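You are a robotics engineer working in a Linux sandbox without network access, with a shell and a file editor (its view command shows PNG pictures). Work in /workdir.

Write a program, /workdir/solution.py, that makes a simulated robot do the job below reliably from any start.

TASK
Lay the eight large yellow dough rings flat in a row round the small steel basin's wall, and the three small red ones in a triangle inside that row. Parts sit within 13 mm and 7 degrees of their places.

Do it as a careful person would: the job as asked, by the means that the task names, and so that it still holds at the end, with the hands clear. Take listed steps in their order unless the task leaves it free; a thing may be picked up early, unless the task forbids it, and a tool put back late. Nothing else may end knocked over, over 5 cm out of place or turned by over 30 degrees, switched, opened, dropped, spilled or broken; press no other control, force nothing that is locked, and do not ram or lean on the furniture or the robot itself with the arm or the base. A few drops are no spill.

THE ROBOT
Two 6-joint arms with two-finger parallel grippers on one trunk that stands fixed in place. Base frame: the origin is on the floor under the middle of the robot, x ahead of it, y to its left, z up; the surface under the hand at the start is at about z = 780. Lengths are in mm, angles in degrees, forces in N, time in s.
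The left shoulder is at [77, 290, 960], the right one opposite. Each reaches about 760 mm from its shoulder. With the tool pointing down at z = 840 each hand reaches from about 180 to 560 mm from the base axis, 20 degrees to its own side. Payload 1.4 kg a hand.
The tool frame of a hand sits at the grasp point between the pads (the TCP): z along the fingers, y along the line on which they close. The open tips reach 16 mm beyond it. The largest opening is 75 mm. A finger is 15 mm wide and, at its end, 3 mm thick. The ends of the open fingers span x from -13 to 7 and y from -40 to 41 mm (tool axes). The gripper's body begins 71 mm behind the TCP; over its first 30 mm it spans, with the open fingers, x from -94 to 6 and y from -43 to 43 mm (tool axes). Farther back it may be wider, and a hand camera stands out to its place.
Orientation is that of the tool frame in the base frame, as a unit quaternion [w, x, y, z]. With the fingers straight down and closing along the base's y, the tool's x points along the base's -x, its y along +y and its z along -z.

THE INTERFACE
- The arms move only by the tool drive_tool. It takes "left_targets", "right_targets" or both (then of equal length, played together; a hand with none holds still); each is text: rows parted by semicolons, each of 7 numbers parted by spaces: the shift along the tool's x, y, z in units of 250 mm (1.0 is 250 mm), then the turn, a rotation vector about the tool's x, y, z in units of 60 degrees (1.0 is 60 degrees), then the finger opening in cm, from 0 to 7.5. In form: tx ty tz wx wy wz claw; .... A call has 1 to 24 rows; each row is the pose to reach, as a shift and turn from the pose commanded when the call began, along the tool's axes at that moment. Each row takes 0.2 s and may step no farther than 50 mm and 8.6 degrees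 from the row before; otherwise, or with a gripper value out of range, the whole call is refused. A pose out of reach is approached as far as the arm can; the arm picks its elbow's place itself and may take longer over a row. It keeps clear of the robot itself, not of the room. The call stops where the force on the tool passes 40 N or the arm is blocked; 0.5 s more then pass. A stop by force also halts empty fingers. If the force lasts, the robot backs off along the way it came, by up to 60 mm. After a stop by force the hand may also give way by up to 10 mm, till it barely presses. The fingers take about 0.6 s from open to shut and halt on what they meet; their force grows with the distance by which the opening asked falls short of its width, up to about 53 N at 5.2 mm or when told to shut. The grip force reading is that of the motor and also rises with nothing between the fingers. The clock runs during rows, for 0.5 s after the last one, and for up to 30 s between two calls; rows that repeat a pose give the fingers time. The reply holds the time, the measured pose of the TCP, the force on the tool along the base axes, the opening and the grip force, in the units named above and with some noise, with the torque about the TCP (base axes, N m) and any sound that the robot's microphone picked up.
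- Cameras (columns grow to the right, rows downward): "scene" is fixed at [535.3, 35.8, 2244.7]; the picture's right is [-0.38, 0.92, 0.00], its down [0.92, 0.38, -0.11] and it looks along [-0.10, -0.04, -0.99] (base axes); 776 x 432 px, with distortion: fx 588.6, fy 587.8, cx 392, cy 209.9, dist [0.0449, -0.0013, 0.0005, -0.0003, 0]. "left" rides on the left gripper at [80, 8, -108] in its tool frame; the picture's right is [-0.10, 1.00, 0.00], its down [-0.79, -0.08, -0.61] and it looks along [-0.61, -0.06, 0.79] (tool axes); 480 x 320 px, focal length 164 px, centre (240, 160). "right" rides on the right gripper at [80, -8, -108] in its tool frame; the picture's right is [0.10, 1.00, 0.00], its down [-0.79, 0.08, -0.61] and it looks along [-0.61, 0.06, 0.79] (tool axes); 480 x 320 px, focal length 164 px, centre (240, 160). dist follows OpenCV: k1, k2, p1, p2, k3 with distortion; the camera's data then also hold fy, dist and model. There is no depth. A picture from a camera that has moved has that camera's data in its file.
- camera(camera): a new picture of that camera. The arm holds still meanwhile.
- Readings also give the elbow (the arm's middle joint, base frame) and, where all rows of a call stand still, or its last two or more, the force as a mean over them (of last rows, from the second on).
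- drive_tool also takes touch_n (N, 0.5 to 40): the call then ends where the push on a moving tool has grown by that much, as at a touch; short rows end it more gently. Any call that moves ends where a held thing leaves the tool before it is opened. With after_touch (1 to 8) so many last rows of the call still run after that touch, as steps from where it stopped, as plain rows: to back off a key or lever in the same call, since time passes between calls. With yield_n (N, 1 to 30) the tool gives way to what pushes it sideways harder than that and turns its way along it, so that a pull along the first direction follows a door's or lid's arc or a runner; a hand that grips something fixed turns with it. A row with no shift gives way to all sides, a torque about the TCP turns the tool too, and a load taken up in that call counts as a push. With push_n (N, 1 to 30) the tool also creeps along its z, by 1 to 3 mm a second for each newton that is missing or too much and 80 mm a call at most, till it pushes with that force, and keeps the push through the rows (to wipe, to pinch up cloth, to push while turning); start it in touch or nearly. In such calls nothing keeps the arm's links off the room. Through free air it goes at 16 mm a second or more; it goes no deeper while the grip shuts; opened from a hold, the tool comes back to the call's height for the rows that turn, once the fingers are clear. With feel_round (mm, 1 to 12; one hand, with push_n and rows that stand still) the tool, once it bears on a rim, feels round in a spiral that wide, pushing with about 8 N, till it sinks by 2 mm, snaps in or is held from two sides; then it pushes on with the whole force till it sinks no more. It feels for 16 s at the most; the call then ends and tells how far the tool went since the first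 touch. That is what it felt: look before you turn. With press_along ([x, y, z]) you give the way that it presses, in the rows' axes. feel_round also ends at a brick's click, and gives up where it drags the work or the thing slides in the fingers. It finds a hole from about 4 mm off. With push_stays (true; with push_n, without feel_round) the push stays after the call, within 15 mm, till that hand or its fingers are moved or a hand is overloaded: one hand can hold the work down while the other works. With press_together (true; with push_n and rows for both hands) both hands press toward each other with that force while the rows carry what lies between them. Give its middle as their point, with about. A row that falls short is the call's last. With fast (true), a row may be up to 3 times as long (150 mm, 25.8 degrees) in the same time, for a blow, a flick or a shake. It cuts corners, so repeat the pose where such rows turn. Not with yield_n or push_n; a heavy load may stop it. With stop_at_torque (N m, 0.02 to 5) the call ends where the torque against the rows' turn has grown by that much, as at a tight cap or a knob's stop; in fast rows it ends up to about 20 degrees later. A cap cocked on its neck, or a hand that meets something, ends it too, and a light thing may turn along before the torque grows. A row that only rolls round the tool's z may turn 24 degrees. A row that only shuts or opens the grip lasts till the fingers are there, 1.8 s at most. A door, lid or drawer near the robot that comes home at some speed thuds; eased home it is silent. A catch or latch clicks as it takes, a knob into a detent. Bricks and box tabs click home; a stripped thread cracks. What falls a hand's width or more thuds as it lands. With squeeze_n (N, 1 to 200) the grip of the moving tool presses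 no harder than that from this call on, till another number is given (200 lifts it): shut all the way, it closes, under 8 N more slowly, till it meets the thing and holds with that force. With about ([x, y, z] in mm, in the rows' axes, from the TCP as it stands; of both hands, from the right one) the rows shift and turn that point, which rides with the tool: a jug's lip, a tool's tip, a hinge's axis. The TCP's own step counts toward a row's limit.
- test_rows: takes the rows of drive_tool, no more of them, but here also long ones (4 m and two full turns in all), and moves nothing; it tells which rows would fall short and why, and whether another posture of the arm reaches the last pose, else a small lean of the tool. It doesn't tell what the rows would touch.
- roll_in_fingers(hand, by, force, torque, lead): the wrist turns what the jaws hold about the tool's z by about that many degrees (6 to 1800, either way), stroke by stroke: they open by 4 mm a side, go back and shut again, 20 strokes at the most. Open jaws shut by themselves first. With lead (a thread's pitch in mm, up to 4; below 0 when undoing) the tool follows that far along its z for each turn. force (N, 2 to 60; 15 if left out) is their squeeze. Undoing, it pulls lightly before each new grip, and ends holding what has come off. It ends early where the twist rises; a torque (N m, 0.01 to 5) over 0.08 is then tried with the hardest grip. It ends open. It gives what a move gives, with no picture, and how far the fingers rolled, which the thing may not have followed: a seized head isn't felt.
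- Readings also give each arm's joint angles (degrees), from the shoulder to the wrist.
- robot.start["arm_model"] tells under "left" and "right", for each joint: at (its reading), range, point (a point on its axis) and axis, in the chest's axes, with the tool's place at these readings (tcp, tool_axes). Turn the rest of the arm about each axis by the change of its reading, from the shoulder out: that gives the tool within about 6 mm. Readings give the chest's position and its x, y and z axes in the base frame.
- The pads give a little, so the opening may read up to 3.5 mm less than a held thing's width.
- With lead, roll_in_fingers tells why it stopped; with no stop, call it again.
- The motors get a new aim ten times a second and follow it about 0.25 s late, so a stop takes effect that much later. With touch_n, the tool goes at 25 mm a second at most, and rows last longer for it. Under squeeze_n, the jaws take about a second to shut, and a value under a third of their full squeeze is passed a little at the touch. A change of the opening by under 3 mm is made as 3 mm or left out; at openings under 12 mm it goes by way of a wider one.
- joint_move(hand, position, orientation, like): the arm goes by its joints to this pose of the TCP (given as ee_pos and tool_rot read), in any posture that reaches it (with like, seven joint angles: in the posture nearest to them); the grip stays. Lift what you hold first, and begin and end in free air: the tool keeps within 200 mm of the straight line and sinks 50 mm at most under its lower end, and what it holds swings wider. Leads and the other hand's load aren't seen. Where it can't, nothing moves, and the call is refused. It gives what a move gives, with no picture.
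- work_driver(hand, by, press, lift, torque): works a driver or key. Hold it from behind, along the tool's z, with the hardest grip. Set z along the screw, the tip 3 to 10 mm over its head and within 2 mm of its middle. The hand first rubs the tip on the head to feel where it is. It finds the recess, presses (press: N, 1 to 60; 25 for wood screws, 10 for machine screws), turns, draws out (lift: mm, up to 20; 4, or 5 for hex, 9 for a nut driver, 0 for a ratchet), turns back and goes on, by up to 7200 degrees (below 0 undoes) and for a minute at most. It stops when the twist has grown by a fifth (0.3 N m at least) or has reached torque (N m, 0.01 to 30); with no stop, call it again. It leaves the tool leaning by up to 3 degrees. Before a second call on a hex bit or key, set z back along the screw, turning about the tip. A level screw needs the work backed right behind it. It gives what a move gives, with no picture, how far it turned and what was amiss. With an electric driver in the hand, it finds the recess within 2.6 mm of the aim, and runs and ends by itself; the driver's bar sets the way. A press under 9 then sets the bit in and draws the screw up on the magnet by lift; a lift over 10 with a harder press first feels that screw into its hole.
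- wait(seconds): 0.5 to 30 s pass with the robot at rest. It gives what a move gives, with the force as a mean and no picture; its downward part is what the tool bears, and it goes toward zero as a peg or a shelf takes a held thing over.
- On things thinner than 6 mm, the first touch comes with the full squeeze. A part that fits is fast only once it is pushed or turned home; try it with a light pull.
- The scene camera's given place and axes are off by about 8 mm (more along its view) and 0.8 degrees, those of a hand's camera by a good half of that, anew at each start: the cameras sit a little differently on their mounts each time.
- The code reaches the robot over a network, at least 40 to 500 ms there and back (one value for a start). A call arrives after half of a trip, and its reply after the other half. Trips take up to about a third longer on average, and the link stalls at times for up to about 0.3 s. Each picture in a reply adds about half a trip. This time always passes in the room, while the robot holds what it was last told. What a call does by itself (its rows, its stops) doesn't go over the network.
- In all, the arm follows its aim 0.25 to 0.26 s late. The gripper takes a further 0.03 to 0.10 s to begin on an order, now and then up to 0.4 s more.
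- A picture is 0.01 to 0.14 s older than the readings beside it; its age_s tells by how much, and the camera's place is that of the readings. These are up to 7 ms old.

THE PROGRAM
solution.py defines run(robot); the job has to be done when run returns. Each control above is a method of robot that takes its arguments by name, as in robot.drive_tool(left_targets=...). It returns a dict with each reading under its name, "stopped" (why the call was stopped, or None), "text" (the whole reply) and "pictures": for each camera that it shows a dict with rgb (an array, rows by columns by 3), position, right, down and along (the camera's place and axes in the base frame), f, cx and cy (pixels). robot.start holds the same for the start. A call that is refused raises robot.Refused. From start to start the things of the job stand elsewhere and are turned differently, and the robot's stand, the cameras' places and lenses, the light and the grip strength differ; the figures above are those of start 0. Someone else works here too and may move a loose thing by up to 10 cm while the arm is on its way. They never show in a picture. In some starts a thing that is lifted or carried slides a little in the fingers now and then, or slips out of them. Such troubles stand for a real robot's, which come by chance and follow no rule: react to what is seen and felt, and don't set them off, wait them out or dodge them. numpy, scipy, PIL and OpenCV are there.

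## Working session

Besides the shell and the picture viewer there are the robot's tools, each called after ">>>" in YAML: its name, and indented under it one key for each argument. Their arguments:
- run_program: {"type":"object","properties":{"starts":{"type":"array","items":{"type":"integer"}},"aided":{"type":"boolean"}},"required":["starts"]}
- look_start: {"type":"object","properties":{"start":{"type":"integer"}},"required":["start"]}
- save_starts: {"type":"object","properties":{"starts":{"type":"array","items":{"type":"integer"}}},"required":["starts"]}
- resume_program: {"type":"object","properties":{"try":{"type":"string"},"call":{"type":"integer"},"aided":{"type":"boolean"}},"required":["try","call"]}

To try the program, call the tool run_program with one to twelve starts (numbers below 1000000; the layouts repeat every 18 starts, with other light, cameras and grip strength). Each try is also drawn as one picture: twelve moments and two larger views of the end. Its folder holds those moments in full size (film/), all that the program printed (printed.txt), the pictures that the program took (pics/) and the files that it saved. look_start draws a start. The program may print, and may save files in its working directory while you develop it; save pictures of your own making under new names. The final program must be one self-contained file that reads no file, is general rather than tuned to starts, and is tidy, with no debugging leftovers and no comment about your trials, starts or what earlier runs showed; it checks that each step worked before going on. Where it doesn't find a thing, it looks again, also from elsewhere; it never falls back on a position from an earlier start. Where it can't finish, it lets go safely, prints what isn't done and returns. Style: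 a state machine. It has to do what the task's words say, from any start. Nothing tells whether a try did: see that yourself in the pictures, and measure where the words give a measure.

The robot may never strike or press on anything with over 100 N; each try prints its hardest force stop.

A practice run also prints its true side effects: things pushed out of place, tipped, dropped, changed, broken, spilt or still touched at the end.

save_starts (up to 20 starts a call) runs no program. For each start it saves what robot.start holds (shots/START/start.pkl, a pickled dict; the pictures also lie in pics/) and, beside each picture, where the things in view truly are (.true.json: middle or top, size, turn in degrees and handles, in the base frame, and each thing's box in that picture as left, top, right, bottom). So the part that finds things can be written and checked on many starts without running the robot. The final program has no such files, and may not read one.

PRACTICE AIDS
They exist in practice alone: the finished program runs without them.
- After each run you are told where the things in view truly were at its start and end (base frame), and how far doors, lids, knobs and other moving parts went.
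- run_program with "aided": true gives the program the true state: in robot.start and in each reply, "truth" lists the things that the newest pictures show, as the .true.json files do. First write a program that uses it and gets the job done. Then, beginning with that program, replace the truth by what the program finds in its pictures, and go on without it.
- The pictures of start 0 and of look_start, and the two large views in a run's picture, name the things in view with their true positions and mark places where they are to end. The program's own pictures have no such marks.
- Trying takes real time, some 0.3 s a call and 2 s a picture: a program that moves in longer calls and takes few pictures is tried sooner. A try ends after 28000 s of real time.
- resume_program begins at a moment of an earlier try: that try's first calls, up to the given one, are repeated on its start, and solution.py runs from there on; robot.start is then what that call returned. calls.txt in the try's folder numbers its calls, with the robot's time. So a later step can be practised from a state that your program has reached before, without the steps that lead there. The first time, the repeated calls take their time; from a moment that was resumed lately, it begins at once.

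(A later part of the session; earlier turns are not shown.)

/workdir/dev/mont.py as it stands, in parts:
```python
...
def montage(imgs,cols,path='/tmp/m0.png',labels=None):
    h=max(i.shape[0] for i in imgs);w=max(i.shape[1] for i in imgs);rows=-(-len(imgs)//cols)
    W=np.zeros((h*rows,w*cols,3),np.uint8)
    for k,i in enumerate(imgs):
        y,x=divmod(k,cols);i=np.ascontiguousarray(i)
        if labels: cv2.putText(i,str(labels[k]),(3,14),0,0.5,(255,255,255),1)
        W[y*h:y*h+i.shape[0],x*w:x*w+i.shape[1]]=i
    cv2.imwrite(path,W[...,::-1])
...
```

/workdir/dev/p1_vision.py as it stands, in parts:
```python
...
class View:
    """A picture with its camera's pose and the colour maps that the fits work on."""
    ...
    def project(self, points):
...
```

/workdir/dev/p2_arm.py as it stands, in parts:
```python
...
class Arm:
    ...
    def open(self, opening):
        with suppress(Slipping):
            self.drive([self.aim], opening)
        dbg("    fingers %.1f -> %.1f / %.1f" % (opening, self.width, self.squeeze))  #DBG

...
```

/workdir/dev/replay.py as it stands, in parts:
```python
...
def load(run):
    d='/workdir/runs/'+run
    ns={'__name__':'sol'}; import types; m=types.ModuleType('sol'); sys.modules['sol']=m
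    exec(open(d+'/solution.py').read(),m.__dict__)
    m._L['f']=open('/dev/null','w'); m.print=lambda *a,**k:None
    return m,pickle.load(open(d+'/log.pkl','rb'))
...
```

>>> run_program:
  starts: [237,238,240,241,244,245,247,248,249,250,251,255]
  aided: true

```text
start 237: the program ran to its end; ended at 1042 s after 591 calls; force stops 0; side effects: none; picture: runs/045_start237/film.png
truly, at the start (base frame, mm): small steel basin middle [439.0, -159.0, 799.0], turned -89.0 degrees; large yellow dough ring middle [362.0, 355.0, 797.0], turned -178.0 degrees; large yellow dough ring middle [305.0, 276.0, 796.0], turned 58.0 degrees; large yellow dough ring middle [383.0, 193.0, 797.0], turned 6.0 degrees; large yellow dough ring middle [287.0, 93.0, 797.0], turned 15.0 degrees; large yellow dough ring middle [463.0, 362.0, 797.0], turned -67.0 degrees; large yellow dough ring middle [465.0, 274.0, 797.0], turned 156.0 degrees; large yellow dough ring middle [462.0, 175.0, 797.0], turned 65.0 degrees; large yellow dough ring middle [463.0, 90.0, 793.0], turned 12.0 degrees; small red dough ring middle [342.0, -360.0, 797.0], turned -164.0 degrees; small red dough ring middle [484.0, -385.0, 785.0], turned 150.0 degrees; small red dough ring middle [335.0, -543.0, 797.0], turned -168.0 degrees; bottle cap middle [410.0, 592.0, 1028.0], turned -90.0 degrees; green water bottle middle [410.0, 592.0, 907.0], turned -90.0 degrees; wide pastry board middle [385.0, 223.0, 786.0], turned -98.0 degrees; narrow pastry board middle [351.0, -428.0, 786.0], turned -84.0 degrees
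truly, at the end (base frame, mm): small steel basin middle [435.0, -154.0, 799.0], turned -90.0 degrees; large yellow dough ring middle [487.0, -209.0, 789.0], turned 37.0 degrees; large yellow dough ring middle [359.0, -155.0, 789.0], turned 101.0 degrees; large yellow dough ring middle [488.0, -106.0, 789.0], turned 75.0 degrees; large yellow dough ring middle [510.0, -158.0, 789.0], turned -10.0 degrees; large yellow dough ring middle [434.0, -230.0, 789.0], turned 110.0 degrees; large yellow dough ring middle [437.0, -79.0, 789.0], turned 66.0 degrees; large yellow dough ring middle [384.0, -207.0, 789.0], turned 166.0 degrees; large yellow dough ring middle [380.0, -101.0, 789.0], turned -8.0 degrees; small red dough ring middle [461.0, -156.0, 789.0], turned -171.0 degrees; small red dough ring middle [420.0, -173.0, 789.0], turned -96.0 degrees; small red dough ring middle [423.0, -133.0, 789.0], turned 127.0 degrees; bottle cap middle [410.0, 592.0, 1028.0], turned -90.0 degrees; green water bottle middle [410.0, 592.0, 907.0], turned -90.0 degrees; narrow pastry board middle [351.0, -428.0, 786.0], turned -84.0 degrees
truly, parts that move: hanging ring turns from -1 (shut) to 100 (open) degrees: -0.4 at the start, -0.4 to -0.4 on the way, -0.4 at the end; kitchen scale tare button slides from 0 (shut) to 2 (open) mm: -0 at the start, -0 to -0 on the way, -0 at the end
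A yellow ring seems to have left the fingers.
A red ring seems to have left the fingers.
All rings lie in their places.
clock 1041 calls 591 real 1817

start 238: the program ran to its end; ended at 820 s after 462 calls; force stops 0; side effects: none; picture: runs/045_start238/film.png
truly, at the start (base frame, mm): small steel basin middle [390.0, -143.0, 799.0], turned 6.0 degrees; large yellow dough ring middle [243.0, 354.0, 794.0], turned -117.0 degrees; large yellow dough ring middle [236.0, 246.0, 797.0], turned -94.0 degrees; large yellow dough ring middle [267.0, 148.0, 797.0], turned -166.0 degrees; large yellow dough ring middle [239.0, 53.0, 797.0], turned 127.0 degrees; large yellow dough ring middle [395.0, 358.0, 793.0], turned 36.0 degrees; large yellow dough ring middle [404.0, 221.0, 794.0], turned 23.0 degrees; large yellow dough ring middle [354.0, 139.0, 797.0], turned -16.0 degrees; large yellow dough ring middle [389.0, 47.0, 796.0], turned -166.0 degrees; small red dough ring middle [339.0, -358.0, 795.0], turned -122.0 degrees; small red dough ring middle [343.0, -472.0, 795.0], turned -54.0 degrees; small red dough ring middle [321.0, -554.0, 797.0], turned 151.0 degrees; wide pastry board middle [310.0, 185.0, 786.0], turned -93.0 degrees; narrow pastry board middle [292.0, -442.0, 786.0], turned -88.0 degrees
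truly, at the end (base frame, mm): small steel basin middle [392.0, -141.0, 799.0], turned 4.0 degrees; large yellow dough ring middle [397.0, -66.0, 789.0], turned -159.0 degrees; large yellow dough ring middle [339.0, -193.0, 789.0], turned -27.0 degrees; large yellow dough ring middle [444.0, -197.0, 789.0], turned 1.0 degrees; large yellow dough ring middle [468.0, -140.0, 789.0], turned -25.0 degrees; large yellow dough ring middle [316.0, -139.0, 789.0], turned -48.0 degrees; large yellow dough ring middle [346.0, -79.0, 789.0], turned -68.0 degrees; large yellow dough ring middle [390.0, -217.0, 789.0], turned 97.0 degrees; large yellow dough ring middle [446.0, -87.0, 789.0], turned -121.0 degrees; small red dough ring middle [380.0, -119.0, 789.0], turned 153.0 degrees; small red dough ring middle [378.0, -163.0, 789.0], turned 18.0 degrees; small red dough ring middle [417.0, -141.0, 789.0], turned -58.0 degrees; bottle cap middle [360.0, 592.0, 1028.0], turned -90.0 degrees; green water bottle middle [360.0, 592.0, 907.0], turned -90.0 degrees; narrow pastry board middle [292.0, -442.0, 786.0], turned -88.0 degrees; pail handle middle [486.0, 752.0, 982.0], turned to -0.0 degrees (shut 0.0, open 200.0)
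truly, parts that move: pail handle turns from 0 (shut) to 200 (open) degrees: -0 at the start, -0 to -0 on the way, -0 at the end; hanging ring turns from -1 (shut) to 100 (open) degrees: -0.4 at the start, -0.4 to -0.4 on the way, -0.4 at the end; kitchen scale tare button slides from 0 (shut) to 2 (open) mm: -0 at the start, -0 to -0 on the way, -0 at the end
A yellow ring seems to have left the fingers.
All rings lie in their places.
clock 819 calls 462 real 1457

start 240: the program ran to its end; ended at 900 s after 495 calls; force stops 0; side effects: none; picture: runs/045_start240/film.png
truly, at the start (base frame, mm): small steel basin middle [376.0, -44.0, 799.0], turned -95.0 degrees; large yellow dough ring middle [258.0, 451.0, 797.0], turned -152.0 degrees; large yellow dough ring middle [269.0, 334.0, 797.0], turned -134.0 degrees; large yellow dough ring middle [273.0, 250.0, 797.0], turned -162.0 degrees; large yellow dough ring middle [224.0, 156.0, 794.0], turned 0.0 degrees; large yellow dough ring middle [405.0, 421.0, 793.0], turned -43.0 degrees; large yellow dough ring middle [359.0, 334.0, 797.0], turned -163.0 degrees; large yellow dough ring middle [361.0, 248.0, 797.0], turned -11.0 degrees; large yellow dough ring middle [405.0, 170.0, 795.0], turned 15.0 degrees; small red dough ring middle [352.0, -257.0, 791.0], turned 153.0 degrees; small red dough ring middle [278.0, -259.0, 797.0], turned 71.0 degrees; small red dough ring middle [304.0, -422.0, 797.0], turned 49.0 degrees; wide pastry board middle [314.0, 291.0, 786.0], turned -89.0 degrees; narrow pastry board middle [288.0, -323.0, 786.0], turned -95.0 degrees; striped board middle [622.0, 359.0, 788.0], turned -73.0 degrees
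truly, at the end (base frame, mm): small steel basin middle [372.0, -42.0, 799.0], turned -96.0 degrees; large yellow dough ring middle [372.0, 33.0, 789.0], turned 117.0 degrees; large yellow dough ring middle [424.0, 12.0, 789.0], turned 84.0 degrees; large yellow dough ring middle [425.0, -93.0, 789.0], turned 145.0 degrees; large yellow dough ring middle [317.0, -95.0, 789.0], turned -148.0 degrees; large yellow dough ring middle [320.0, 10.0, 789.0], turned -40.0 degrees; large yellow dough ring middle [447.0, -45.0, 789.0], turned 58.0 degrees; large yellow dough ring middle [373.0, -118.0, 789.0], turned 174.0 degrees; large yellow dough ring middle [297.0, -46.0, 789.0], turned -118.0 degrees; small red dough ring middle [358.0, -19.0, 789.0], turned 96.0 degrees; small red dough ring middle [398.0, -42.0, 789.0], turned 21.0 degrees; small red dough ring middle [360.0, -63.0, 789.0], turned 66.0 degrees; bottle cap middle [360.0, 692.0, 1028.0], turned -90.0 degrees; green water bottle middle [360.0, 692.0, 907.0], turned -90.0 degrees; narrow pastry board middle [288.0, -324.0, 786.0], turned -95.0 degrees; wide pastry board middle [314.0, 291.0, 786.0], turned -89.0 degrees
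truly, parts that move: kitchen scale tare button slides from 0 (shut) to 2 (open) mm: -0 at the start, -0 to -0 on the way, -0 at the end; hanging ring turns from -1 (shut) to 100 (open) degrees: -0.4 at the start, -0.4 to -0.4 on the way, -0.4 at the end
A yellow ring seems to have left the fingers.
All rings lie in their places.
clock 900 calls 495 real 1613

start 241: the program ran to its end; ended at 916 s after 482 calls; force stops 0; side effects: none; picture: runs/045_start241/film.png
truly, at the start (base frame, mm): small steel basin middle [466.0, -108.0, 799.0], turned -93.0 degrees; large yellow dough ring middle [328.0, 400.0, 797.0], turned -62.0 degrees; large yellow dough ring middle [311.0, 316.0, 797.0], turned -175.0 degrees; large yellow dough ring middle [273.0, 215.0, 793.0], turned -140.0 degrees; large yellow dough ring middle [321.0, 107.0, 797.0], turned -123.0 degrees; large yellow dough ring middle [441.0, 368.0, 797.0], turned 81.0 degrees; large yellow dough ring middle [428.0, 281.0, 797.0], turned -175.0 degrees; large yellow dough ring middle [431.0, 200.0, 797.0], turned 85.0 degrees; large yellow dough ring middle [443.0, 85.0, 793.0], turned -111.0 degrees; small red dough ring middle [296.0, -387.0, 791.0], turned 18.0 degrees; small red dough ring middle [377.0, -307.0, 797.0], turned -79.0 degrees; small red dough ring middle [398.0, -500.0, 792.0], turned -165.0 degrees; wide pastry board middle [375.0, 247.0, 786.0], turned -100.0 degrees; narrow pastry board middle [355.0, -375.0, 786.0], turned -90.0 degrees
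truly, at the end (base frame, mm): small steel basin middle [465.0, -109.0, 799.0], turned -92.0 degrees; large yellow dough ring middle [413.0, -165.0, 789.0], turned -7.0 degrees; large yellow dough ring middle [390.0, -113.0, 789.0], turned -165.0 degrees; large yellow dough ring middle [522.0, -161.0, 789.0], turned 4.0 degrees; large yellow dough ring middle [542.0, -107.0, 789.0], turned 79.0 degrees; large yellow dough ring middle [412.0, -58.0, 789.0], turned 88.0 degrees; large yellow dough ring middle [469.0, -185.0, 789.0], turned -108.0 degrees; large yellow dough ring middle [464.0, -33.0, 789.0], turned -8.0 degrees; large yellow dough ring middle [519.0, -55.0, 789.0], turned -56.0 degrees; small red dough ring middle [450.0, -131.0, 789.0], turned 47.0 degrees; small red dough ring middle [494.0, -108.0, 789.0], turned -175.0 degrees; small red dough ring middle [457.0, -90.0, 789.0], turned 19.0 degrees; green water bottle middle [410.0, 642.0, 907.0], turned -90.0 degrees; narrow pastry board middle [355.0, -375.0, 786.0], turned -90.0 degrees; wide pastry board middle [377.0, 253.0, 786.0], turned -99.0 degrees
truly, parts that move: hanging ring turns from -1 (shut) to 100 (open) degrees: -0.4 at the start, -0.4 to -0.4 on the way, -0.4 at the end; kitchen scale tare button slides from 0 (shut) to 2 (open) mm: -0 at the start, -0 to -0 on the way, -0 at the end
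A yellow ring seems to have left the fingers.
grasp was cut short: the hand fell short of its goal
A red ring seems to have left the fingers.
All rings lie in their places.
clock 916 calls 482 real 1578

start 244: the program ran to its end; ended at 1089 s after 599 calls; force stops 0; side effects: none; picture: runs/045_start244/film.png
truly, at the start (base frame, mm): small steel basin middle [501.0, -150.0, 799.0], turned -90.0 degrees; large yellow dough ring middle [422.0, 306.0, 797.0], turned -169.0 degrees; large yellow dough ring middle [420.0, 222.0, 797.0], turned -134.0 degrees; large yellow dough ring middle [425.0, 137.0, 797.0], turned -162.0 degrees; large yellow dough ring middle [425.0, 49.0, 797.0], turned 12.0 degrees; large yellow dough ring middle [547.0, 355.0, 792.0], turned -33.0 degrees; large yellow dough ring middle [552.0, 269.0, 794.0], turned -60.0 degrees; large yellow dough ring middle [513.0, 136.0, 797.0], turned -11.0 degrees; large yellow dough ring middle [524.0, 29.0, 797.0], turned 64.0 degrees; small red dough ring middle [496.0, -350.0, 797.0], turned -126.0 degrees; small red dough ring middle [430.0, -429.0, 797.0], turned 179.0 degrees; small red dough ring middle [499.0, -518.0, 797.0], turned -89.0 degrees; bottle cap middle [510.0, 592.0, 1028.0], turned -90.0 degrees; green water bottle middle [510.0, 592.0, 907.0], turned -90.0 degrees; wide pastry board middle [466.0, 178.0, 786.0], turned -89.0 degrees; narrow pastry board middle [466.0, -453.0, 786.0], turned -88.0 degrees
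truly, at the end (base frame, mm): small steel basin middle [501.0, -146.0, 799.0], turned -92.0 degrees; large yellow dough ring middle [496.0, -71.0, 789.0], turned 156.0 degrees; large yellow dough ring middle [496.0, -221.0, 789.0], turned -152.0 degrees; large yellow dough ring middle [553.0, -94.0, 789.0], turned -152.0 degrees; large yellow dough ring middle [575.0, -147.0, 789.0], turned 60.0 degrees; large yellow dough ring middle [446.0, -199.0, 789.0], turned 141.0 degrees; large yellow dough ring middle [445.0, -95.0, 789.0], turned -118.0 degrees; large yellow dough ring middle [425.0, -149.0, 789.0], turned -151.0 degrees; large yellow dough ring middle [554.0, -197.0, 789.0], turned -46.0 degrees; small red dough ring middle [522.0, -146.0, 789.0], turned -79.0 degrees; small red dough ring middle [486.0, -125.0, 789.0], turned -44.0 degrees; small red dough ring middle [489.0, -170.0, 789.0], turned 98.0 degrees; green water bottle middle [510.0, 592.0, 907.0], turned -90.0 degrees; narrow pastry board middle [465.0, -454.0, 786.0], turned -87.0 degrees
truly, parts that move: hanging ring turns from -1 (shut) to 100 (open) degrees: -0.4 at the start, -0.4 to -0.4 on the way, -0.4 at the end
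All rings lie in their places.
clock 1089 calls 599 real 1826

start 245: the program ran to its end; ended at 892 s after 523 calls; force stops 0; side effects: none; picture: runs/045_start245/film.png
truly, at the start (base frame, mm): small steel basin middle [492.0, -59.0, 799.0], turned -88.0 degrees; large yellow dough ring middle [454.0, 446.0, 797.0], turned -15.0 degrees; large yellow dough ring middle [426.0, 320.0, 797.0], turned -136.0 degrees; large yellow dough ring middle [429.0, 235.0, 797.0], turned -163.0 degrees; large yellow dough ring middle [374.0, 121.0, 793.0], turned 122.0 degrees; large yellow dough ring middle [547.0, 407.0, 797.0], turned 75.0 degrees; large yellow dough ring middle [516.0, 318.0, 797.0], turned -165.0 degrees; large yellow dough ring middle [516.0, 231.0, 797.0], turned -13.0 degrees; large yellow dough ring middle [514.0, 148.0, 797.0], turned -74.0 degrees; small red dough ring middle [476.0, -235.0, 797.0], turned -65.0 degrees; small red dough ring middle [416.0, -285.0, 797.0], turned -172.0 degrees; small red dough ring middle [509.0, -420.0, 792.0], turned 177.0 degrees; bottle cap middle [510.0, 692.0, 1028.0], turned -90.0 degrees; green water bottle middle [510.0, 692.0, 907.0], turned -90.0 degrees; narrow pastry board middle [444.0, -324.0, 786.0], turned -85.0 degrees; wide pastry board middle [470.0, 275.0, 786.0], turned -90.0 degrees
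truly, at the end (base frame, mm): small steel basin middle [493.0, -60.0, 799.0], turned -87.0 degrees; large yellow dough ring middle [438.0, -10.0, 789.0], turned -57.0 degrees; large yellow dough ring middle [544.0, -116.0, 789.0], turned 175.0 degrees; large yellow dough ring middle [440.0, -115.0, 789.0], turned -29.0 degrees; large yellow dough ring middle [568.0, -58.0, 789.0], turned -8.0 degrees; large yellow dough ring middle [418.0, -61.0, 789.0], turned 118.0 degrees; large yellow dough ring middle [544.0, -7.0, 789.0], turned 164.0 degrees; large yellow dough ring middle [491.0, 15.0, 789.0], turned -71.0 degrees; large yellow dough ring middle [491.0, -137.0, 789.0], turned -170.0 degrees; small red dough ring middle [479.0, -82.0, 789.0], turned -23.0 degrees; small red dough ring middle [519.0, -59.0, 789.0], turned -172.0 degrees; small red dough ring middle [483.0, -39.0, 789.0], turned -69.0 degrees; bottle cap middle [510.0, 692.0, 1028.0], turned -90.0 degrees; green water bottle middle [510.0, 692.0, 907.0], turned -90.0 degrees; narrow pastry board middle [444.0, -324.0, 786.0], turned -85.0 degrees
truly, parts that move: kitchen scale tare button slides from 0 (shut) to 2 (open) mm: -0 at the start, -0 to -0 on the way, -0 at the end; hanging ring turns from -1 (shut) to 100 (open) degrees: -0.4 at the start, -0.4 to -0.4 on the way, -0.4 at the end
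A yellow ring seems to have left the fingers.
All rings lie in their places.
clock 892 calls 523 real 1562

start 247: the program ran to its end; ended at 1046 s after 496 calls; force stops 0; side effects: none; picture: runs/045_start247/film.png
truly, at the start (base frame, mm): small steel basin middle [398.0, -1.0, 799.0], turned 91.0 degrees; large yellow dough ring middle [305.0, 456.0, 797.0], turned 91.0 degrees; large yellow dough ring middle [297.0, 370.0, 797.0], turned 66.0 degrees; large yellow dough ring middle [345.0, 289.0, 797.0], turned -158.0 degrees; large yellow dough ring middle [349.0, 200.0, 797.0], turned 15.0 degrees; large yellow dough ring middle [397.0, 497.0, 797.0], turned -47.0 degrees; large yellow dough ring middle [445.0, 384.0, 797.0], turned -50.0 degrees; large yellow dough ring middle [454.0, 294.0, 797.0], turned -167.0 degrees; large yellow dough ring middle [467.0, 212.0, 797.0], turned 82.0 degrees; small red dough ring middle [415.0, -195.0, 793.0], turned 146.0 degrees; small red dough ring middle [400.0, -262.0, 793.0], turned 152.0 degrees; small red dough ring middle [362.0, -327.0, 797.0], turned 157.0 degrees; wide pastry board middle [382.0, 332.0, 786.0], turned -85.0 degrees; narrow pastry board middle [343.0, -269.0, 786.0], turned -105.0 degrees
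truly, at the end (base frame, mm): small steel basin middle [398.0, -1.0, 799.0], turned 91.0 degrees; large yellow dough ring middle [346.0, 54.0, 789.0], turned 50.0 degrees; large yellow dough ring middle [297.0, 370.0, 797.0], turned 66.0 degrees; large yellow dough ring middle [469.0, 0.0, 789.0], turned -135.0 degrees; large yellow dough ring middle [449.0, 53.0, 789.0], turned -118.0 degrees; large yellow dough ring middle [343.0, -55.0, 789.0], turned 0.0 degrees; large yellow dough ring middle [394.0, -77.0, 789.0], turned 34.0 degrees; large yellow dough ring middle [399.0, 73.0, 789.0], turned 114.0 degrees; large yellow dough ring middle [445.0, -50.0, 789.0], turned -6.0 degrees; small red dough ring middle [382.0, -23.0, 789.0], turned -130.0 degrees; small red dough ring middle [381.0, 23.0, 789.0], turned -39.0 degrees; small red dough ring middle [417.0, 1.0, 789.0], turned -45.0 degrees; wide pastry board middle [382.0, 332.0, 786.0], turned -85.0 degrees; narrow pastry board middle [341.0, -271.0, 786.0], turned -105.0 degrees
truly, parts that move: hanging ring turns from -1 (shut) to 100 (open) degrees: -0.4 at the start, -0.4 to -0.4 on the way, -0.4 at the end; kitchen scale tare button slides from 0 (shut) to 2 (open) mm: -0 at the start, -0 to -0 on the way, -0 at the end
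A yellow ring seems to have left the fingers.
Not done: 1 of the 8 yellow rings are not flat in their places.
clock 1046 calls 496 real 1758

start 248: the program ran to its end; ended at 1029 s after 576 calls; force stops 0; side effects: none; picture: runs/045_start248/film.png
truly, at the start (base frame, mm): small steel basin middle [449.0, -52.0, 799.0], turned 88.0 degrees; large yellow dough ring middle [302.0, 459.0, 792.0], turned -30.0 degrees; large yellow dough ring middle [344.0, 331.0, 797.0], turned -135.0 degrees; large yellow dough ring middle [348.0, 246.0, 797.0], turned -162.0 degrees; large yellow dough ring middle [346.0, 158.0, 797.0], turned 11.0 degrees; large yellow dough ring middle [460.0, 453.0, 794.0], turned 79.0 degrees; large yellow dough ring middle [467.0, 330.0, 797.0], turned -36.0 degrees; large yellow dough ring middle [435.0, 244.0, 797.0], turned -12.0 degrees; large yellow dough ring middle [434.0, 161.0, 797.0], turned -73.0 degrees; small red dough ring middle [414.0, -281.0, 797.0], turned -25.0 degrees; small red dough ring middle [303.0, -401.0, 793.0], turned 121.0 degrees; small red dough ring middle [398.0, -455.0, 794.0], turned 40.0 degrees; bottle cap middle [410.0, 692.0, 1028.0], turned -90.0 degrees; green water bottle middle [410.0, 692.0, 907.0], turned -90.0 degrees; wide pastry board middle [389.0, 287.0, 786.0], turned -89.0 degrees; narrow pastry board middle [359.0, -380.0, 786.0], turned -99.0 degrees
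truly, at the end (base frame, mm): small steel basin middle [448.0, -49.0, 799.0], turned 87.0 degrees; large yellow dough ring middle [500.0, 7.0, 789.0], turned 91.0 degrees; large yellow dough ring middle [446.0, -126.0, 789.0], turned -104.0 degrees; large yellow dough ring middle [446.0, 25.0, 789.0], turned 171.0 degrees; large yellow dough ring middle [520.0, -49.0, 789.0], turned -25.0 degrees; large yellow dough ring middle [393.0, 2.0, 789.0], turned 39.0 degrees; large yellow dough ring middle [376.0, -53.0, 789.0], turned 168.0 degrees; large yellow dough ring middle [397.0, -105.0, 789.0], turned -26.0 degrees; large yellow dough ring middle [498.0, -107.0, 789.0], turned 111.0 degrees; small red dough ring middle [472.0, -49.0, 789.0], turned 22.0 degrees; small red dough ring middle [435.0, -29.0, 789.0], turned 81.0 degrees; small red dough ring middle [435.0, -75.0, 789.0], turned 120.0 degrees; green water bottle middle [410.0, 692.0, 907.0], turned -90.0 degrees; narrow pastry board middle [359.0, -379.0, 786.0], turned -99.0 degrees; wide pastry board middle [389.0, 287.0, 786.0], turned -89.0 degrees
truly, parts that move: hanging ring turns from -1 (shut) to 100 (open) degrees: -0.4 at the start, -0.4 to -0.4 on the way, -0.4 at the end; kitchen scale tare button slides from 0 (shut) to 2 (open) mm: -0 at the start, -0 to -0 on the way, -0 at the end
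A yellow ring seems to have left the fingers.
A yellow ring seems to have left the fingers.
All rings lie in their places.
clock 1028 calls 576 real 1770

start 249: the program ran to its end; ended at 1044 s after 537 calls; force stops 0; side effects: none; picture: runs/045_start249/film.png
truly, at the start (base frame, mm): small steel basin middle [497.0, -150.0, 799.0], turned 8.0 degrees; large yellow dough ring middle [353.0, 360.0, 792.0], turned 175.0 degrees; large yellow dough ring middle [384.0, 223.0, 797.0], turned -136.0 degrees; large yellow dough ring middle [386.0, 138.0, 797.0], turned -163.0 degrees; large yellow dough ring middle [382.0, 50.0, 797.0], turned 10.0 degrees; large yellow dough ring middle [497.0, 322.0, 797.0], turned -138.0 degrees; large yellow dough ring middle [481.0, 208.0, 797.0], turned 85.0 degrees; large yellow dough ring middle [473.0, 134.0, 797.0], turned -13.0 degrees; large yellow dough ring middle [470.0, 51.0, 797.0], turned -75.0 degrees; small red dough ring middle [447.0, -326.0, 797.0], turned -81.0 degrees; small red dough ring middle [458.0, -476.0, 797.0], turned 23.0 degrees; small red dough ring middle [410.0, -547.0, 793.0], turned -78.0 degrees; bottle cap middle [460.0, 592.0, 1028.0], turned -90.0 degrees; green water bottle middle [460.0, 592.0, 907.0], turned -90.0 degrees; narrow pastry board middle [446.0, -429.0, 786.0], turned -84.0 degrees; wide pastry board middle [428.0, 178.0, 786.0], turned -90.0 degrees
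truly, at the end (base frame, mm): small steel basin middle [497.0, -146.0, 799.0], turned 7.0 degrees; large yellow dough ring middle [500.0, -69.0, 789.0], turned 14.0 degrees; large yellow dough ring middle [492.0, -222.0, 789.0], turned 67.0 degrees; large yellow dough ring middle [553.0, -94.0, 789.0], turned -153.0 degrees; large yellow dough ring middle [573.0, -150.0, 789.0], turned 1.0 degrees; large yellow dough ring middle [423.0, -141.0, 789.0], turned 171.0 degrees; large yellow dough ring middle [449.0, -87.0, 789.0], turned 83.0 degrees; large yellow dough ring middle [443.0, -198.0, 789.0], turned 138.0 degrees; large yellow dough ring middle [545.0, -201.0, 789.0], turned 177.0 degrees; small red dough ring middle [523.0, -143.0, 789.0], turned -33.0 degrees; small red dough ring middle [487.0, -118.0, 789.0], turned 114.0 degrees; small red dough ring middle [485.0, -169.0, 789.0], turned 139.0 degrees; bottle cap middle [460.0, 592.0, 1028.0], turned -90.0 degrees; green water bottle middle [460.0, 592.0, 907.0], turned -90.0 degrees; narrow pastry board middle [446.0, -429.0, 786.0], turned -84.0 degrees
truly, parts that move: hanging ring turns from -1 (shut) to 100 (open) degrees: -0.4 at the start, -0.4 to -0.4 on the way, -0.4 at the end; kitchen scale tare button slides from 0 (shut) to 2 (open) mm: -0 at the start, -0 to -0 on the way, -0 at the end
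All rings lie in their places.
clock 1044 calls 537 real 1765

start 250: the program ran to its end; ended at 834 s after 446 calls; force stops 0; side effects: none; picture: runs/045_start250/film.png
truly, at the start (base frame, mm): small steel basin middle [460.0, -150.0, 799.0], turned -90.0 degrees; large yellow dough ring middle [375.0, 333.0, 797.0], turned -21.0 degrees; large yellow dough ring middle [332.0, 220.0, 795.0], turned -113.0 degrees; large yellow dough ring middle [379.0, 135.0, 797.0], turned -163.0 degrees; large yellow dough ring middle [376.0, 46.0, 797.0], turned 10.0 degrees; large yellow dough ring middle [464.0, 361.0, 793.0], turned -47.0 degrees; large yellow dough ring middle [502.0, 271.0, 797.0], turned 143.0 degrees; large yellow dough ring middle [466.0, 131.0, 797.0], turned -13.0 degrees; large yellow dough ring middle [496.0, 15.0, 795.0], turned -4.0 degrees; small red dough ring middle [442.0, -320.0, 797.0], turned 104.0 degrees; small red dough ring middle [351.0, -454.0, 792.0], turned 163.0 degrees; small red dough ring middle [375.0, -556.0, 792.0], turned -58.0 degrees; bottle cap middle [460.0, 592.0, 1028.0], turned -90.0 degrees; green water bottle middle [460.0, 592.0, 907.0], turned -90.0 degrees; wide pastry board middle [420.0, 175.0, 786.0], turned -90.0 degrees; narrow pastry board middle [405.0, -425.0, 786.0], turned -90.0 degrees
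truly, at the end (base frame, mm): small steel basin middle [458.0, -147.0, 799.0], turned -89.0 degrees; large yellow dough ring middle [404.0, -96.0, 789.0], turned -21.0 degrees; large yellow dough ring middle [456.0, -223.0, 789.0], turned -7.0 degrees; large yellow dough ring middle [509.0, -205.0, 789.0], turned 5.0 degrees; large yellow dough ring middle [531.0, -147.0, 789.0], turned 35.0 degrees; large yellow dough ring middle [457.0, -73.0, 789.0], turned 152.0 degrees; large yellow dough ring middle [385.0, -149.0, 789.0], turned -31.0 degrees; large yellow dough ring middle [406.0, -200.0, 789.0], turned 5.0 degrees; large yellow dough ring middle [511.0, -93.0, 789.0], turned 105.0 degrees; small red dough ring middle [477.0, -146.0, 789.0], turned 39.0 degrees; small red dough ring middle [445.0, -170.0, 789.0], turned -134.0 degrees; small red dough ring middle [445.0, -125.0, 789.0], turned 151.0 degrees; bottle cap middle [460.0, 592.0, 1028.0], turned -90.0 degrees; green water bottle middle [460.0, 592.0, 907.0], turned -90.0 degrees; narrow pastry board middle [405.0, -425.0, 786.0], turned -90.0 degrees
truly, parts that move: kitchen scale tare button slides from 0 (shut) to 2 (open) mm: -0 at the start, -0 to -0 on the way, -0 at the end; hanging ring turns from -1 (shut) to 100 (open) degrees: -0.4 at the start, -0.4 to -0.4 on the way, -0.4 at the end
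All rings lie in their places.
clock 834 calls 446 real 1456

start 251: the program ran to its end; ended at 973 s after 527 calls; force stops 0; side effects: none; picture: runs/045_start251/film.png
truly, at the start (base frame, mm): small steel basin middle [360.0, -150.0, 799.0], turned -90.0 degrees; large yellow dough ring middle [283.0, 325.0, 797.0], turned 177.0 degrees; large yellow dough ring middle [244.0, 215.0, 797.0], turned 86.0 degrees; large yellow dough ring middle [231.0, 127.0, 795.0], turned -43.0 degrees; large yellow dough ring middle [276.0, 46.0, 797.0], turned 10.0 degrees; large yellow dough ring middle [382.0, 358.0, 793.0], turned 63.0 degrees; large yellow dough ring middle [366.0, 218.0, 797.0], turned -165.0 degrees; large yellow dough ring middle [366.0, 131.0, 797.0], turned -13.0 degrees; large yellow dough ring middle [384.0, 22.0, 797.0], turned -125.0 degrees; small red dough ring middle [280.0, -359.0, 793.0], turned 37.0 degrees; small red dough ring middle [360.0, -456.0, 797.0], turned -111.0 degrees; small red dough ring middle [348.0, -519.0, 797.0], turned -71.0 degrees; wide pastry board middle [320.0, 175.0, 786.0], turned -90.0 degrees; narrow pastry board middle [320.0, -474.0, 786.0], turned -94.0 degrees
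truly, at the end (base frame, mm): small steel basin middle [349.0, -243.0, 799.0], turned -96.0 degrees; large yellow dough ring middle [359.0, -170.0, 789.0], turned 78.0 degrees; large yellow dough ring middle [244.0, 215.0, 797.0], turned 86.0 degrees; large yellow dough ring middle [408.0, -195.0, 789.0], turned 70.0 degrees; large yellow dough ring middle [425.0, -249.0, 789.0], turned -152.0 degrees; large yellow dough ring middle [274.0, -236.0, 789.0], turned 155.0 degrees; large yellow dough ring middle [290.0, -291.0, 789.0], turned 52.0 degrees; large yellow dough ring middle [341.0, -316.0, 789.0], turned 15.0 degrees; large yellow dough ring middle [395.0, -299.0, 789.0], turned -167.0 degrees; small red dough ring middle [280.0, -358.0, 793.0], turned 37.0 degrees; small red dough ring middle [337.0, -265.0, 789.0], turned -50.0 degrees; small red dough ring middle [371.0, -243.0, 789.0], turned -23.0 degrees; bottle cap middle [360.0, 592.0, 1028.0], turned -90.0 degrees; green water bottle middle [360.0, 592.0, 907.0], turned -90.0 degrees; narrow pastry board middle [320.0, -473.0, 786.0], turned -94.0 degrees; pail handle middle [486.0, 752.0, 982.0], turned to -0.0 degrees (shut 0.0, open 200.0)
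truly, parts that move: kitchen scale tare button slides from 0 (shut) to 2 (open) mm: -0 at the start, -0 to -0 on the way, -0 at the end; hanging ring turns from -1 (shut) to 100 (open) degrees: -0.4 at the start, -0.4 to -0.4 on the way, -0.4 at the end; pail handle turns from 0 (shut) to 200 (open) degrees: -0 at the start, -0 to -0 on the way, -0 at the end
A yellow ring seems to have left the fingers.
A yellow ring seems to have left the fingers.
A yellow ring seems to have left the fingers.
Not done: 1 of the 8 yellow rings are not flat in their places.
Not done: 1 of the 3 red rings are not flat in their places.
clock 973 calls 527 real 1650

start 255: the program ran to its end; ended at 1073 s after 569 calls; force stops 0; side effects: none; picture: runs/045_start255/film.png
truly, at the start (base frame, mm): small steel basin middle [439.0, -159.0, 799.0], turned -89.0 degrees; large yellow dough ring middle [362.0, 355.0, 797.0], turned -178.0 degrees; large yellow dough ring middle [305.0, 276.0, 796.0], turned 58.0 degrees; large yellow dough ring middle [383.0, 193.0, 797.0], turned 6.0 degrees; large yellow dough ring middle [287.0, 93.0, 797.0], turned 15.0 degrees; large yellow dough ring middle [463.0, 362.0, 797.0], turned -67.0 degrees; large yellow dough ring middle [465.0, 274.0, 797.0], turned 156.0 degrees; large yellow dough ring middle [462.0, 175.0, 797.0], turned 65.0 degrees; large yellow dough ring middle [463.0, 90.0, 793.0], turned 12.0 degrees; small red dough ring middle [342.0, -360.0, 797.0], turned -164.0 degrees; small red dough ring middle [484.0, -385.0, 785.0], turned 150.0 degrees; small red dough ring middle [335.0, -543.0, 797.0], turned -168.0 degrees; bottle cap middle [410.0, 592.0, 1028.0], turned -90.0 degrees; green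 water bottle middle [410.0, 592.0, 907.0], turned -90.0 degrees; wide pastry board middle [385.0, 223.0, 786.0], turned -98.0 degrees; narrow pastry board middle [351.0, -428.0, 786.0], turned -84.0 degrees
truly, at the end (base frame, mm): small steel basin middle [438.0, -158.0, 799.0], turned -89.0 degrees; large yellow dough ring middle [439.0, -234.0, 789.0], turned -153.0 degrees; large yellow dough ring middle [364.0, -159.0, 789.0], turned -67.0 degrees; large yellow dough ring middle [490.0, -105.0, 789.0], turned 19.0 degrees; large yellow dough ring middle [513.0, -157.0, 789.0], turned -10.0 degrees; large yellow dough ring middle [492.0, -209.0, 789.0], turned -26.0 degrees; large yellow dough ring middle [388.0, -212.0, 789.0], turned 143.0 degrees; large yellow dough ring middle [386.0, -104.0, 789.0], turned 17.0 degrees; large yellow dough ring middle [436.0, -82.0, 789.0], turned -63.0 degrees; small red dough ring middle [464.0, -159.0, 789.0], turned -82.0 degrees; small red dough ring middle [484.0, -385.0, 785.0], turned 150.0 degrees; small red dough ring middle [426.0, -180.0, 789.0], turned -113.0 degrees; bottle cap middle [410.0, 592.0, 1028.0], turned -90.0 degrees; green water bottle middle [410.0, 592.0, 907.0], turned -90.0 degrees; narrow pastry board middle [351.0, -428.0, 786.0], turned -84.0 degrees
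truly, parts that move: hanging ring turns from -1 (shut) to 100 (open) degrees: -0.4 at the start, -0.4 to -0.4 on the way, -0.4 at the end; kitchen scale tare button slides from 0 (shut) to 2 (open) mm: -0 at the start, -0 to -0 on the way, -0 at the end
A yellow ring seems to have left the fingers.
A yellow ring seems to have left the fingers.
Not done: 1 of the 3 red rings are not flat in their places.
clock 1072 calls 569 real 1828
```

```bash
cd /workdir; python dev/summ.py 045; grep -H "INJECT" runs/045_*/dbg.txt | sed 's/runs.045_start//; s/.dbg.txt//' | cut -c1-80 | tr '\n' ';'; for s in 247 251 255; do echo; echo "### $s"; grep -E "^==|INJECT|table \[" runs/045_start$s/dbg.txt | grep -A3 -B3 -E "SEARCH|FINISH" | cut -c1-90; done
```

```text
045_start237  Y n8 max 4.3 tilt 0 R n3 max 2.2 tilt 0 CAL1 APP18 GRA18 LAY17 relay 5 layerr max 5.6 bmoved 1.7 NONE 6
045_start238  Y n8 max 8.0 tilt 0 R n3 max 0.8 tilt 0 CAL1 APP13 GRA13 LAY12 INS1 relay 0 layerr max 9.9 bmoved 2.4 NONE 2
045_start240  Y n8 max 3.4 tilt 0 R n3 max 1.4 tilt 0 CAL1 APP13 GRA13 LAY12 INS3 SEA1 relay 0 layerr max 31.5 bmoved 3.8 NONE 5
045_start241  Y n8 max 2.8 tilt 0 R n3 max 5.2 tilt 0 CAL1 APP14 GRA14 LAY11 REC1 relay 1 layerr max 4.2 bmoved 1.7 NONE 3
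045_start244  Y n8 max 5.9 tilt 0 R n3 max 4.7 tilt 0 CAL1 APP19 GRA17 LAY15 INS3 relay 2 layerr max 53.5 bmoved 3.3 NONE 9
045_start245  Y n8 max 5.0 tilt 0 R n3 max 2.6 tilt 0 CAL1 APP15 GRA15 LAY14 INS1 relay 3 layerr max 6.3 bmoved 2.4 NONE 7
045_start247  Y n7 max 7.1 tilt 0 R n3 max 6.6 tilt 0 CAL1 APP15 GRA13 LAY13 INS2 SEA1 relay 0 layerr max 7.4 bmoved 0.4 NONE 6
045_start248  Y n8 max 6.7 tilt 0 R n3 max 3.6 tilt 0 CAL1 APP17 GRA17 LAY16 INS1 relay 2 layerr max 10.4 bmoved 2.6 NONE 8
045_start249  Y n8 max 3.8 tilt 0 R n3 max 6.3 tilt 0 CAL1 APP14 GRA14 LAY14 INS3 SEA1 relay 2 layerr max 26.1 bmoved 3.0 NONE 4
045_start250  Y n8 max 5.9 tilt 0 R n3 max 6.5 tilt 0 CAL1 APP12 GRA12 LAY12 INS2 relay 1 layerr max 5.6 bmoved 2.3 NONE 2
045_start251  Y n7 max 2.9 tilt 0 R n2 max 3.5 tilt 0 CAL1 APP18 GRA15 LAY12 SEA1 relay 2 layerr max 3.5 bmoved 1.5 NONE 8
045_start255  Y n8 max 2.8 tilt 0 R n2 max 0.8 tilt 0 CAL1 APP16 GRA16 LAY16 INS1 SEA1 relay 4 layerr max 2.1 bmoved 0.4 NONE 7
237:INJECT drop part 0.72 [ 425.5 -142.2  855. ] r 11;237:INJECT drop part 0.30 [ 475.5 -300.   857.6] r 158;237:INJECT drop part 1.00 [ 410.5 -169.3  857.2] r 25;238:INJECT offset [-1.2 11.3  0. ];238:INJECT drop part 0.55 [402.2   5.1 863. ] r 178;238:INJECT drop part 0.64 [375.1 -82.6 858.4] r 95;240:INJECT blind [420.  170.6 793.6];240:INJECT drop part 0.74 [335.8 -33.3 868.5] r 54;240:INJECT offset [ -6.7 -11.8   0. ];240:INJECT drop part 0.93 [361.   26.6 858.4] r 74;241:INJECT drop part 0.62 [438.6 108.3 856.8] r 203;241:INJECT drop part 1.00 [515.2 -89.5 858.3] r 29;244:INJECT offset [ 6.8 -2.8  0. ];244:INJECT drop part 1.00 [ 502.4 -224.   856. ] r 81;244:INJECT drop part 0.64 [525.7  -3.  863.5] r 142;245:INJECT drop part 1.00 [490.4   8.1 860.8] r 65;245:INJECT drop part 1.00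 [ 429.1 -120.2  858.5] r 85;247:INJECT blind [286.5 375.4 797. ];247:INJECT drop part 0.42 [436.1 187.5 858.2] r 189;247:INJECT drop part 1.00 [390.2  82.8 859.2] r 78;247:INJECT offset [-4.3  6.6  0. ];248:INJECT drop part 1.00 [442.7  26.5 861.6] r 72;248:INJECT drop part 0.78 [428.9 -25.2 860.8] r 29;248:INJECT drop part 0.88 [390.  -93.4 861.4] r 77;249:INJECT blind [ 461.8 -463.8  796.9];249:INJECT drop part 0.94 [455.  -67.9 861.6] r 84;249:INJECT offset [9.1 6.8 0. ];250:INJECT drop part 1.00 [ 407.4 -198.3  861.1] r 76;251:INJECT blind [226.2 233.1 797. ];251:INJECT drop part 0.69 [377.4 -82.7 865.4] r 157;251:INJECT drop part 0.18 [412.4 301.7 861.3] r 541;255:INJECT drop part 0.85 [ 381.3 -121.2  857.1] r 72;255:INJECT drop part 0.53 [ 367.9 -137.   863.1] r 80;255:INJECT drop part 1.00 [ 372.1 -148.1  858.1] r 75;
### 247
== SURVEY t=592 call=300
  table [388.4   4.4] 10 placed 7 phase {'yellow': 0, 'red': 0} basin err [ 0.6 -0.1] TRUE
== DECIDE t=599 call=303
== SEARCH t=599 call=303
== SURVEY t=611 call=306
  table [388.5   4.4] 11 placed 7 phase {'yellow': 0, 'red': 0} basin err [ 0.7 -0.1] TRUE
== DECIDE t=618 call=309
--
== SURVEY t=1040 call=493
  table [388.5   4.5] 11 placed 10 phase {'yellow': 0, 'red': 0} basin err [ 0.8 -0. ] TRU
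== DECIDE t=1046 call=496
== FINISH t=1046 call=496

### 251
== SURVEY t=836 call=450
  table [ 329.4 -233.1] 10 placed 7 phase {'yellow': -52, 'red': 0} basin err [0.2 0.1] TR
== DECIDE t=841 call=453
== SEARCH t=841 call=453
== SURVEY t=879 call=469
  table [ 329.5 -233.2] 10 placed 7 phase {'yellow': -52, 'red': 0} basin err [ 0.2 -0. ] 
== DECIDE t=884 call=472
--
== SURVEY t=967 call=524
  table [ 329.2 -233.1] 10 placed 9 phase {'yellow': -52, 'red': 0} basin err [1. 0.] TRUE
== DECIDE t=973 call=527
== FINISH t=973 call=527

### 255
== SURVEY t=1016 call=545
  table [ 446.9 -149.5] 10 placed 10 phase {'yellow': 0, 'red': 0} basin err [-0.2  0.3] T
== DECIDE t=1021 call=548
== SEARCH t=1021 call=548
== SURVEY t=1066 call=566
  table [ 446.9 -149.5] 10 placed 10 phase {'yellow': 0, 'red': 0} basin err [-0.2  0.3] T
== DECIDE t=1072 call=569
== FINISH t=1072 call=569
```

```bash
cd /workdir; grep -E "table \[" runs/045_start255/dbg.txt | cut -c1-50 | awk '{print $4,$5,$6,$7}' | tr '\n' ';'; echo; grep -n -A14 "== SEARCH" runs/045_start247/dbg.txt | cut -c1-170;  grep -n -A40 "== DECIDE t=618" runs/045_start247/dbg.txt | grep -vE "fingers|near|held" | cut -c1-170; tail -42 runs/045_start251/dbg.txt | grep -vE "fingers|near|held" | cut -c1-170
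```

```text
-150.3] 10 placed 0;-150.3] 10 placed 0;-150.3] 10 placed 1;-150.3] 10 placed 1;-150.3] 10 placed 2;-149.9] 10 placed 3;-149.9] 10 placed 3;-150. ] 10 placed;-149.7] 10 placed 5;-149.8] 10 placed 5;-149.7] 10 placed 6;-149.6] 10 placed 7;-149.6] 10 placed 7;-149.6] 10 placed 7;-149.6] 10 placed 7;-149.6] 10 placed 7;-149.6] 10 placed 8;-149.6] 10 placed 9;-149.5] 10 placed 10;-149.5] 10 placed 10;
354:== SEARCH t=599 call=303
355-== SURVEY t=611 call=306
356-  table [388.5   4.4] 11 placed 7 phase {'yellow': 0, 'red': 0} basin err [ 0.7 -0.1] TRUE r75.7/a133/z789.0/t0 r71.0/a1/z789.0/t0 r74.3/a47/z789.0/t0 r77.1/a-136/z78
357-   in basin r75.5/a-93 r67.3/a-46 r77.2/a-136 r76.1/a134 r74.3/a90 r74.1/a47 r70.5/a1 r62.0/a-19
358-== DECIDE t=618 call=309
359-== INSPECT t=618 call=309
360-  inspect yellow n 3 tilt 2.0 single [0.5 2.2 3. ] q [8.7 6.4 8.4] gaps [-22.2   2.5] true tilt 0.0
361-  inspect yellow n 3 tilt 1.1 single [2.3 2.9 1.1] q [9.  7.8 8.7] gaps [-28.6   2.5] true tilt 0.0
362-== SURVEY t=642 call=316
363-  table [388.5   4.5] 11 placed 7 phase {'yellow': 0, 'red': 0} basin err [ 0.7 -0.1] TRUE r75.7/a133/z789.0/t0 r71.0/a1/z789.0/t0 r74.3/a47/z789.0/t0 r77.1/a-136/z78
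364-   in basin r67.3/a-47 r75.5/a-93 r77.2/a-136 r74.3/a90 r74.1/a47 r76.1/a134 r70.5/a1 r62.1/a-19
365-== DECIDE t=650 call=319
366-  transfer left yellow [447.2 -15.7 799.7] tilt 30 -> [313.5   4.5 789. ]  cost 9.8 slant -30 wrist [-11.8 -13.1   9.3] tries 0
367-== APPROACH t=650 call=319
368-    fingers 61.4 -> 61.0 / 0.2
358:== DECIDE t=618 call=309
359-== INSPECT t=618 call=309
360-  inspect yellow n 3 tilt 2.0 single [0.5 2.2 3. ] q [8.7 6.4 8.4] gaps [-22.2   2.5] true tilt 0.0
361-  inspect yellow n 3 tilt 1.1 single [2.3 2.9 1.1] q [9.  7.8 8.7] gaps [-28.6   2.5] true tilt 0.0
362-== SURVEY t=642 call=316
363-  table [388.5   4.5] 11 placed 7 phase {'yellow': 0, 'red': 0} basin err [ 0.7 -0.1] TRUE r75.7/a133/z789.0/t0 r71.0/a1/z789.0/t0 r74.3/a47/z789.0/t0 r77.1/a-136/z78
364-   in basin r67.3/a-47 r75.5/a-93 r77.2/a-136 r74.3/a90 r74.1/a47 r76.1/a134 r70.5/a1 r62.1/a-19
365-== DECIDE t=650 call=319
366-  transfer left yellow [447.2 -15.7 799.7] tilt 30 -> [313.5   4.5 789. ]  cost 9.8 slant -30 wrist [-11.8 -13.1   9.3] tries 0
367-== APPROACH t=650 call=319
369-  hover d [  3.5 -16.    0.7] tilt 54 dir -71 q 0.56 guess tilt 30 dir 1 true d [ 11.6  21.2 -10.7] tilt 0
370-== SURVEY t=665 call=323
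371-  table [388.5   4.4] 11 placed 7 phase {'yellow': 0, 'red': 0} basin err [ 0.7 -0.1] TRUE r75.7/a133/z789.0/t0 r71.0/a1/z789.0/t0 r74.3/a47/z789.0/t0 r77.1/a-136/z78
372-   in basin r67.3/a-47 r75.6/a-93 r77.2/a-136 r76.1/a134 r74.2/a90 r74.1/a47 r70.5/a1 r62.0/a-19
373-== DECIDE t=673 call=326
374-  transfer right yellow [447.2 -15.7 806.5] tilt 54 -> [313.5   4.4 789. ]  cost 7.3 slant 35 wrist [-5.7 17.4 75.8] tries 1
375-== APPROACH t=673 call=326
377-  hover d [  9.5  20.8 -10.5] tilt 92 dir -73 q 0.75 guess tilt 54 dir -71 true d [ 11.6  21.2 -17.5] tilt 0
378-== SURVEY t=689 call=330
379-  table [388.4   4.4] 11 placed 7 phase {'yellow': 0, 'red': 0} basin err [ 0.7 -0.2] TRUE r75.7/a133/z789.0/t0 r71.0/a1/z789.0/t0 r74.3/a47/z789.0/t0 r77.1/a-136/z78
380-   in basin r67.3/a-47 r75.6/a-93 r77.1/a-136 r74.3/a90 r74.1/a47 r76.1/a134 r70.5/a1 r62.1/a-19
381-== DECIDE t=699 call=333
382-  transfer right red [ 351.3 -320.2  797. ] tilt 0 -> [413.9   4.4 789. ]  cost 0.4 slant 5 wrist [ 3.7 -2.4 26. ] tries 0
383-== APPROACH t=699 call=333
385-  hover d [ 2.5 -0.1 -1.6] tilt 5 dir 11 q 0.90 guess tilt 0 dir 0 true d [ 0.4 -1.   0. ] tilt 0
386-== GRASP t=711 call=337
387-  low 26 miss [1.6 0.6 0.9] d [ 1.5  1.7 -2.6] tilt 6 dir 15 q 0.86 guess tilt 0 dir 0 true d [ 0.4 -1.   0. ] tilt 0
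388-  low 13 miss [1.5 0.5 0.3] d [ 1.7  1.2 -3. ] tilt 5 dir 4 q 0.86 guess tilt 0 dir 0 true d [ 0.4 -1.   0. ] tilt 0
389-  STOPPED drive_tool stopped in row 6 (right hand): the force on the tool changed by as much as was asked; the 
390-    stop at 4.2
391-  STOPPED drive_tool stopped in row 4 (right hand): the force on the tool changed by as much as was asked; the 
392-    stop at 4.3
393-  down [ 3.4  0.7 -4. ] True bend 66
398-== CARRY t=730 call=350
== DECIDE t=927 call=499
  transfer right red [ 336.6 -448.5  797. ] tilt 0 -> [ 316.7 -255.3  789. ]  cost 0.0 slant 0 wrist [ 3.1 -0.8 28.9] tries 0
== APPROACH t=927 call=499
  hover d [ 0.9  0.8 -2.7] tilt 10 dir 11 q 0.67 guess tilt 0 dir 0 true d [ 0.6 -0.9  0. ] tilt 0
== GRASP t=937 call=503
  low 26 miss [0.2 0.1 2.2] d [ 0.8 -0.1 -1.5] tilt 10 dir 39 q 0.57 guess tilt 0 dir 0 true d [ 0.6 -0.9  0. ] tilt 0
  low 13 miss [0.3 0.8 1.7] d [ 1.4  0.5 -3.5] tilt 10 dir -8 q 0.61 guess tilt 0 dir 0 true d [ 0.6 -0.9  0. ] tilt 0
  STOPPED drive_tool stopped in row 8 (right hand): the force on the tool changed by as much as was asked; the 
    stop at -0.0
  down [0.2 1.7 0. ] True bend 75
== CARRY t=950 call=514
  drop wrist [ 3.1 -0.8 52.2] closing vs radial -90 back vs inward 0 ring tilt 0 clear wall 63.1 rings 7.0
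  rim [ 0.5  1.8 -2.2] q 0.60
  target [0. 0. 0.] gap 4.1
== LAY t=954 call=516
  low 26 miss [-0.4  1.5 -0.3]
  rim [ 0.9  0.6 -0.8] q 0.51
  target [0. 0. 0.] gap 4.1
  low 13 miss [-1.4 -0.4 -0.9]
  rim [-0.1  0.8 -0.7] q 0.49
  target [0. 0. 0.] gap 4.1
  STOPPED drive_tool stopped in row 8 (right hand): the force on the tool changed by as much as was asked; the 
    stop at 1.3
  laid [-1.4  0.2  1.3] True bend 56
== SURVEY t=967 call=524
  LAYERR red basin [0.4 0.7 0. ] tilt 0 basin moved 0.2
  table [ 329.2 -233.1] 10 placed 9 phase {'yellow': -52, 'red': 0} basin err [1. 0.] TRUE r73.7/a82/z789.0/t0 r76.1/a39/z789.0/t0 r76.2/a-5/z789.0/t0 r75.3/a175/z789.0/t
   in basin r73.0/a-51 r75.0/a83 r77.6/a-142 r76.3/a-5 r74.6/a-98 r77.4/a174 r77.3/a39 r25.1/a-121 r22.1/a1
== DECIDE t=973 call=527
== FINISH t=973 call=527
```

```bash
cd /workdir/dev; cat mont.py; cat > v_scene.py <<'E'
"""v_scene.py RUN x y [call]: the scene picture round a point with its colour maps"""
from rec import *
run=sys.argv[1]; x,y=map(float,sys.argv[2:4])
st,log=pickle.load(open('/workdir/runs/%s/log.pkl'%run,'rb'))
calls=[i for i,(n,k,r) in enumerate(log) if n=='camera' and k['camera']=='scene']
ims=[]
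for c in ([int(a) for a in sys.argv[4:]] or [calls[0],calls[-1]]):
    pic=log[c][2]['pictures']['scene']; v=View(pic); u,w=np.int32(v.project(np.array([x,y,790.])))
    win=np.s_[max(w-40,0):w+40,max(u-40,0):u+40]
    for im in (pic['rgb'],np.uint8(255*np.dstack([v.maps['red'],v.maps['yellow'],v.maps['steel']])),np.uint8(255*np.clip(np.dstack([v.redness]*3)/0.6,0,1))):
        ims.append(cv2.resize(im[win],None,fx=5,fy=5,interpolation=cv2.INTER_NEAREST))
montage(ims,3)
E
python v_scene.py 045_start255 490 -378
```

```text
import sys,pickle,numpy as np,cv2
def montage(imgs,cols,path='/tmp/m0.png',labels=None):
    h=max(i.shape[0] for i in imgs);w=max(i.shape[1] for i in imgs);rows=-(-len(imgs)//cols)
    W=np.zeros((h*rows,w*cols,3),np.uint8)
    for k,i in enumerate(imgs):
        y,x=divmod(k,cols);i=np.ascontiguousarray(i)
        if labels: cv2.putText(i,str(labels[k]),(3,14),0,0.5,(255,255,255),1)
        W[y*h:y*h+i.shape[0],x*w:x*w+i.shape[1]]=i
    cv2.imwrite(path,W[...,::-1])
def crop(im,x0,y0,x1,y1,s): return cv2.resize(im[y0:y1,x0:x1],None,fx=s,fy=s,interpolation=cv2.INTER_CUBIC)
```

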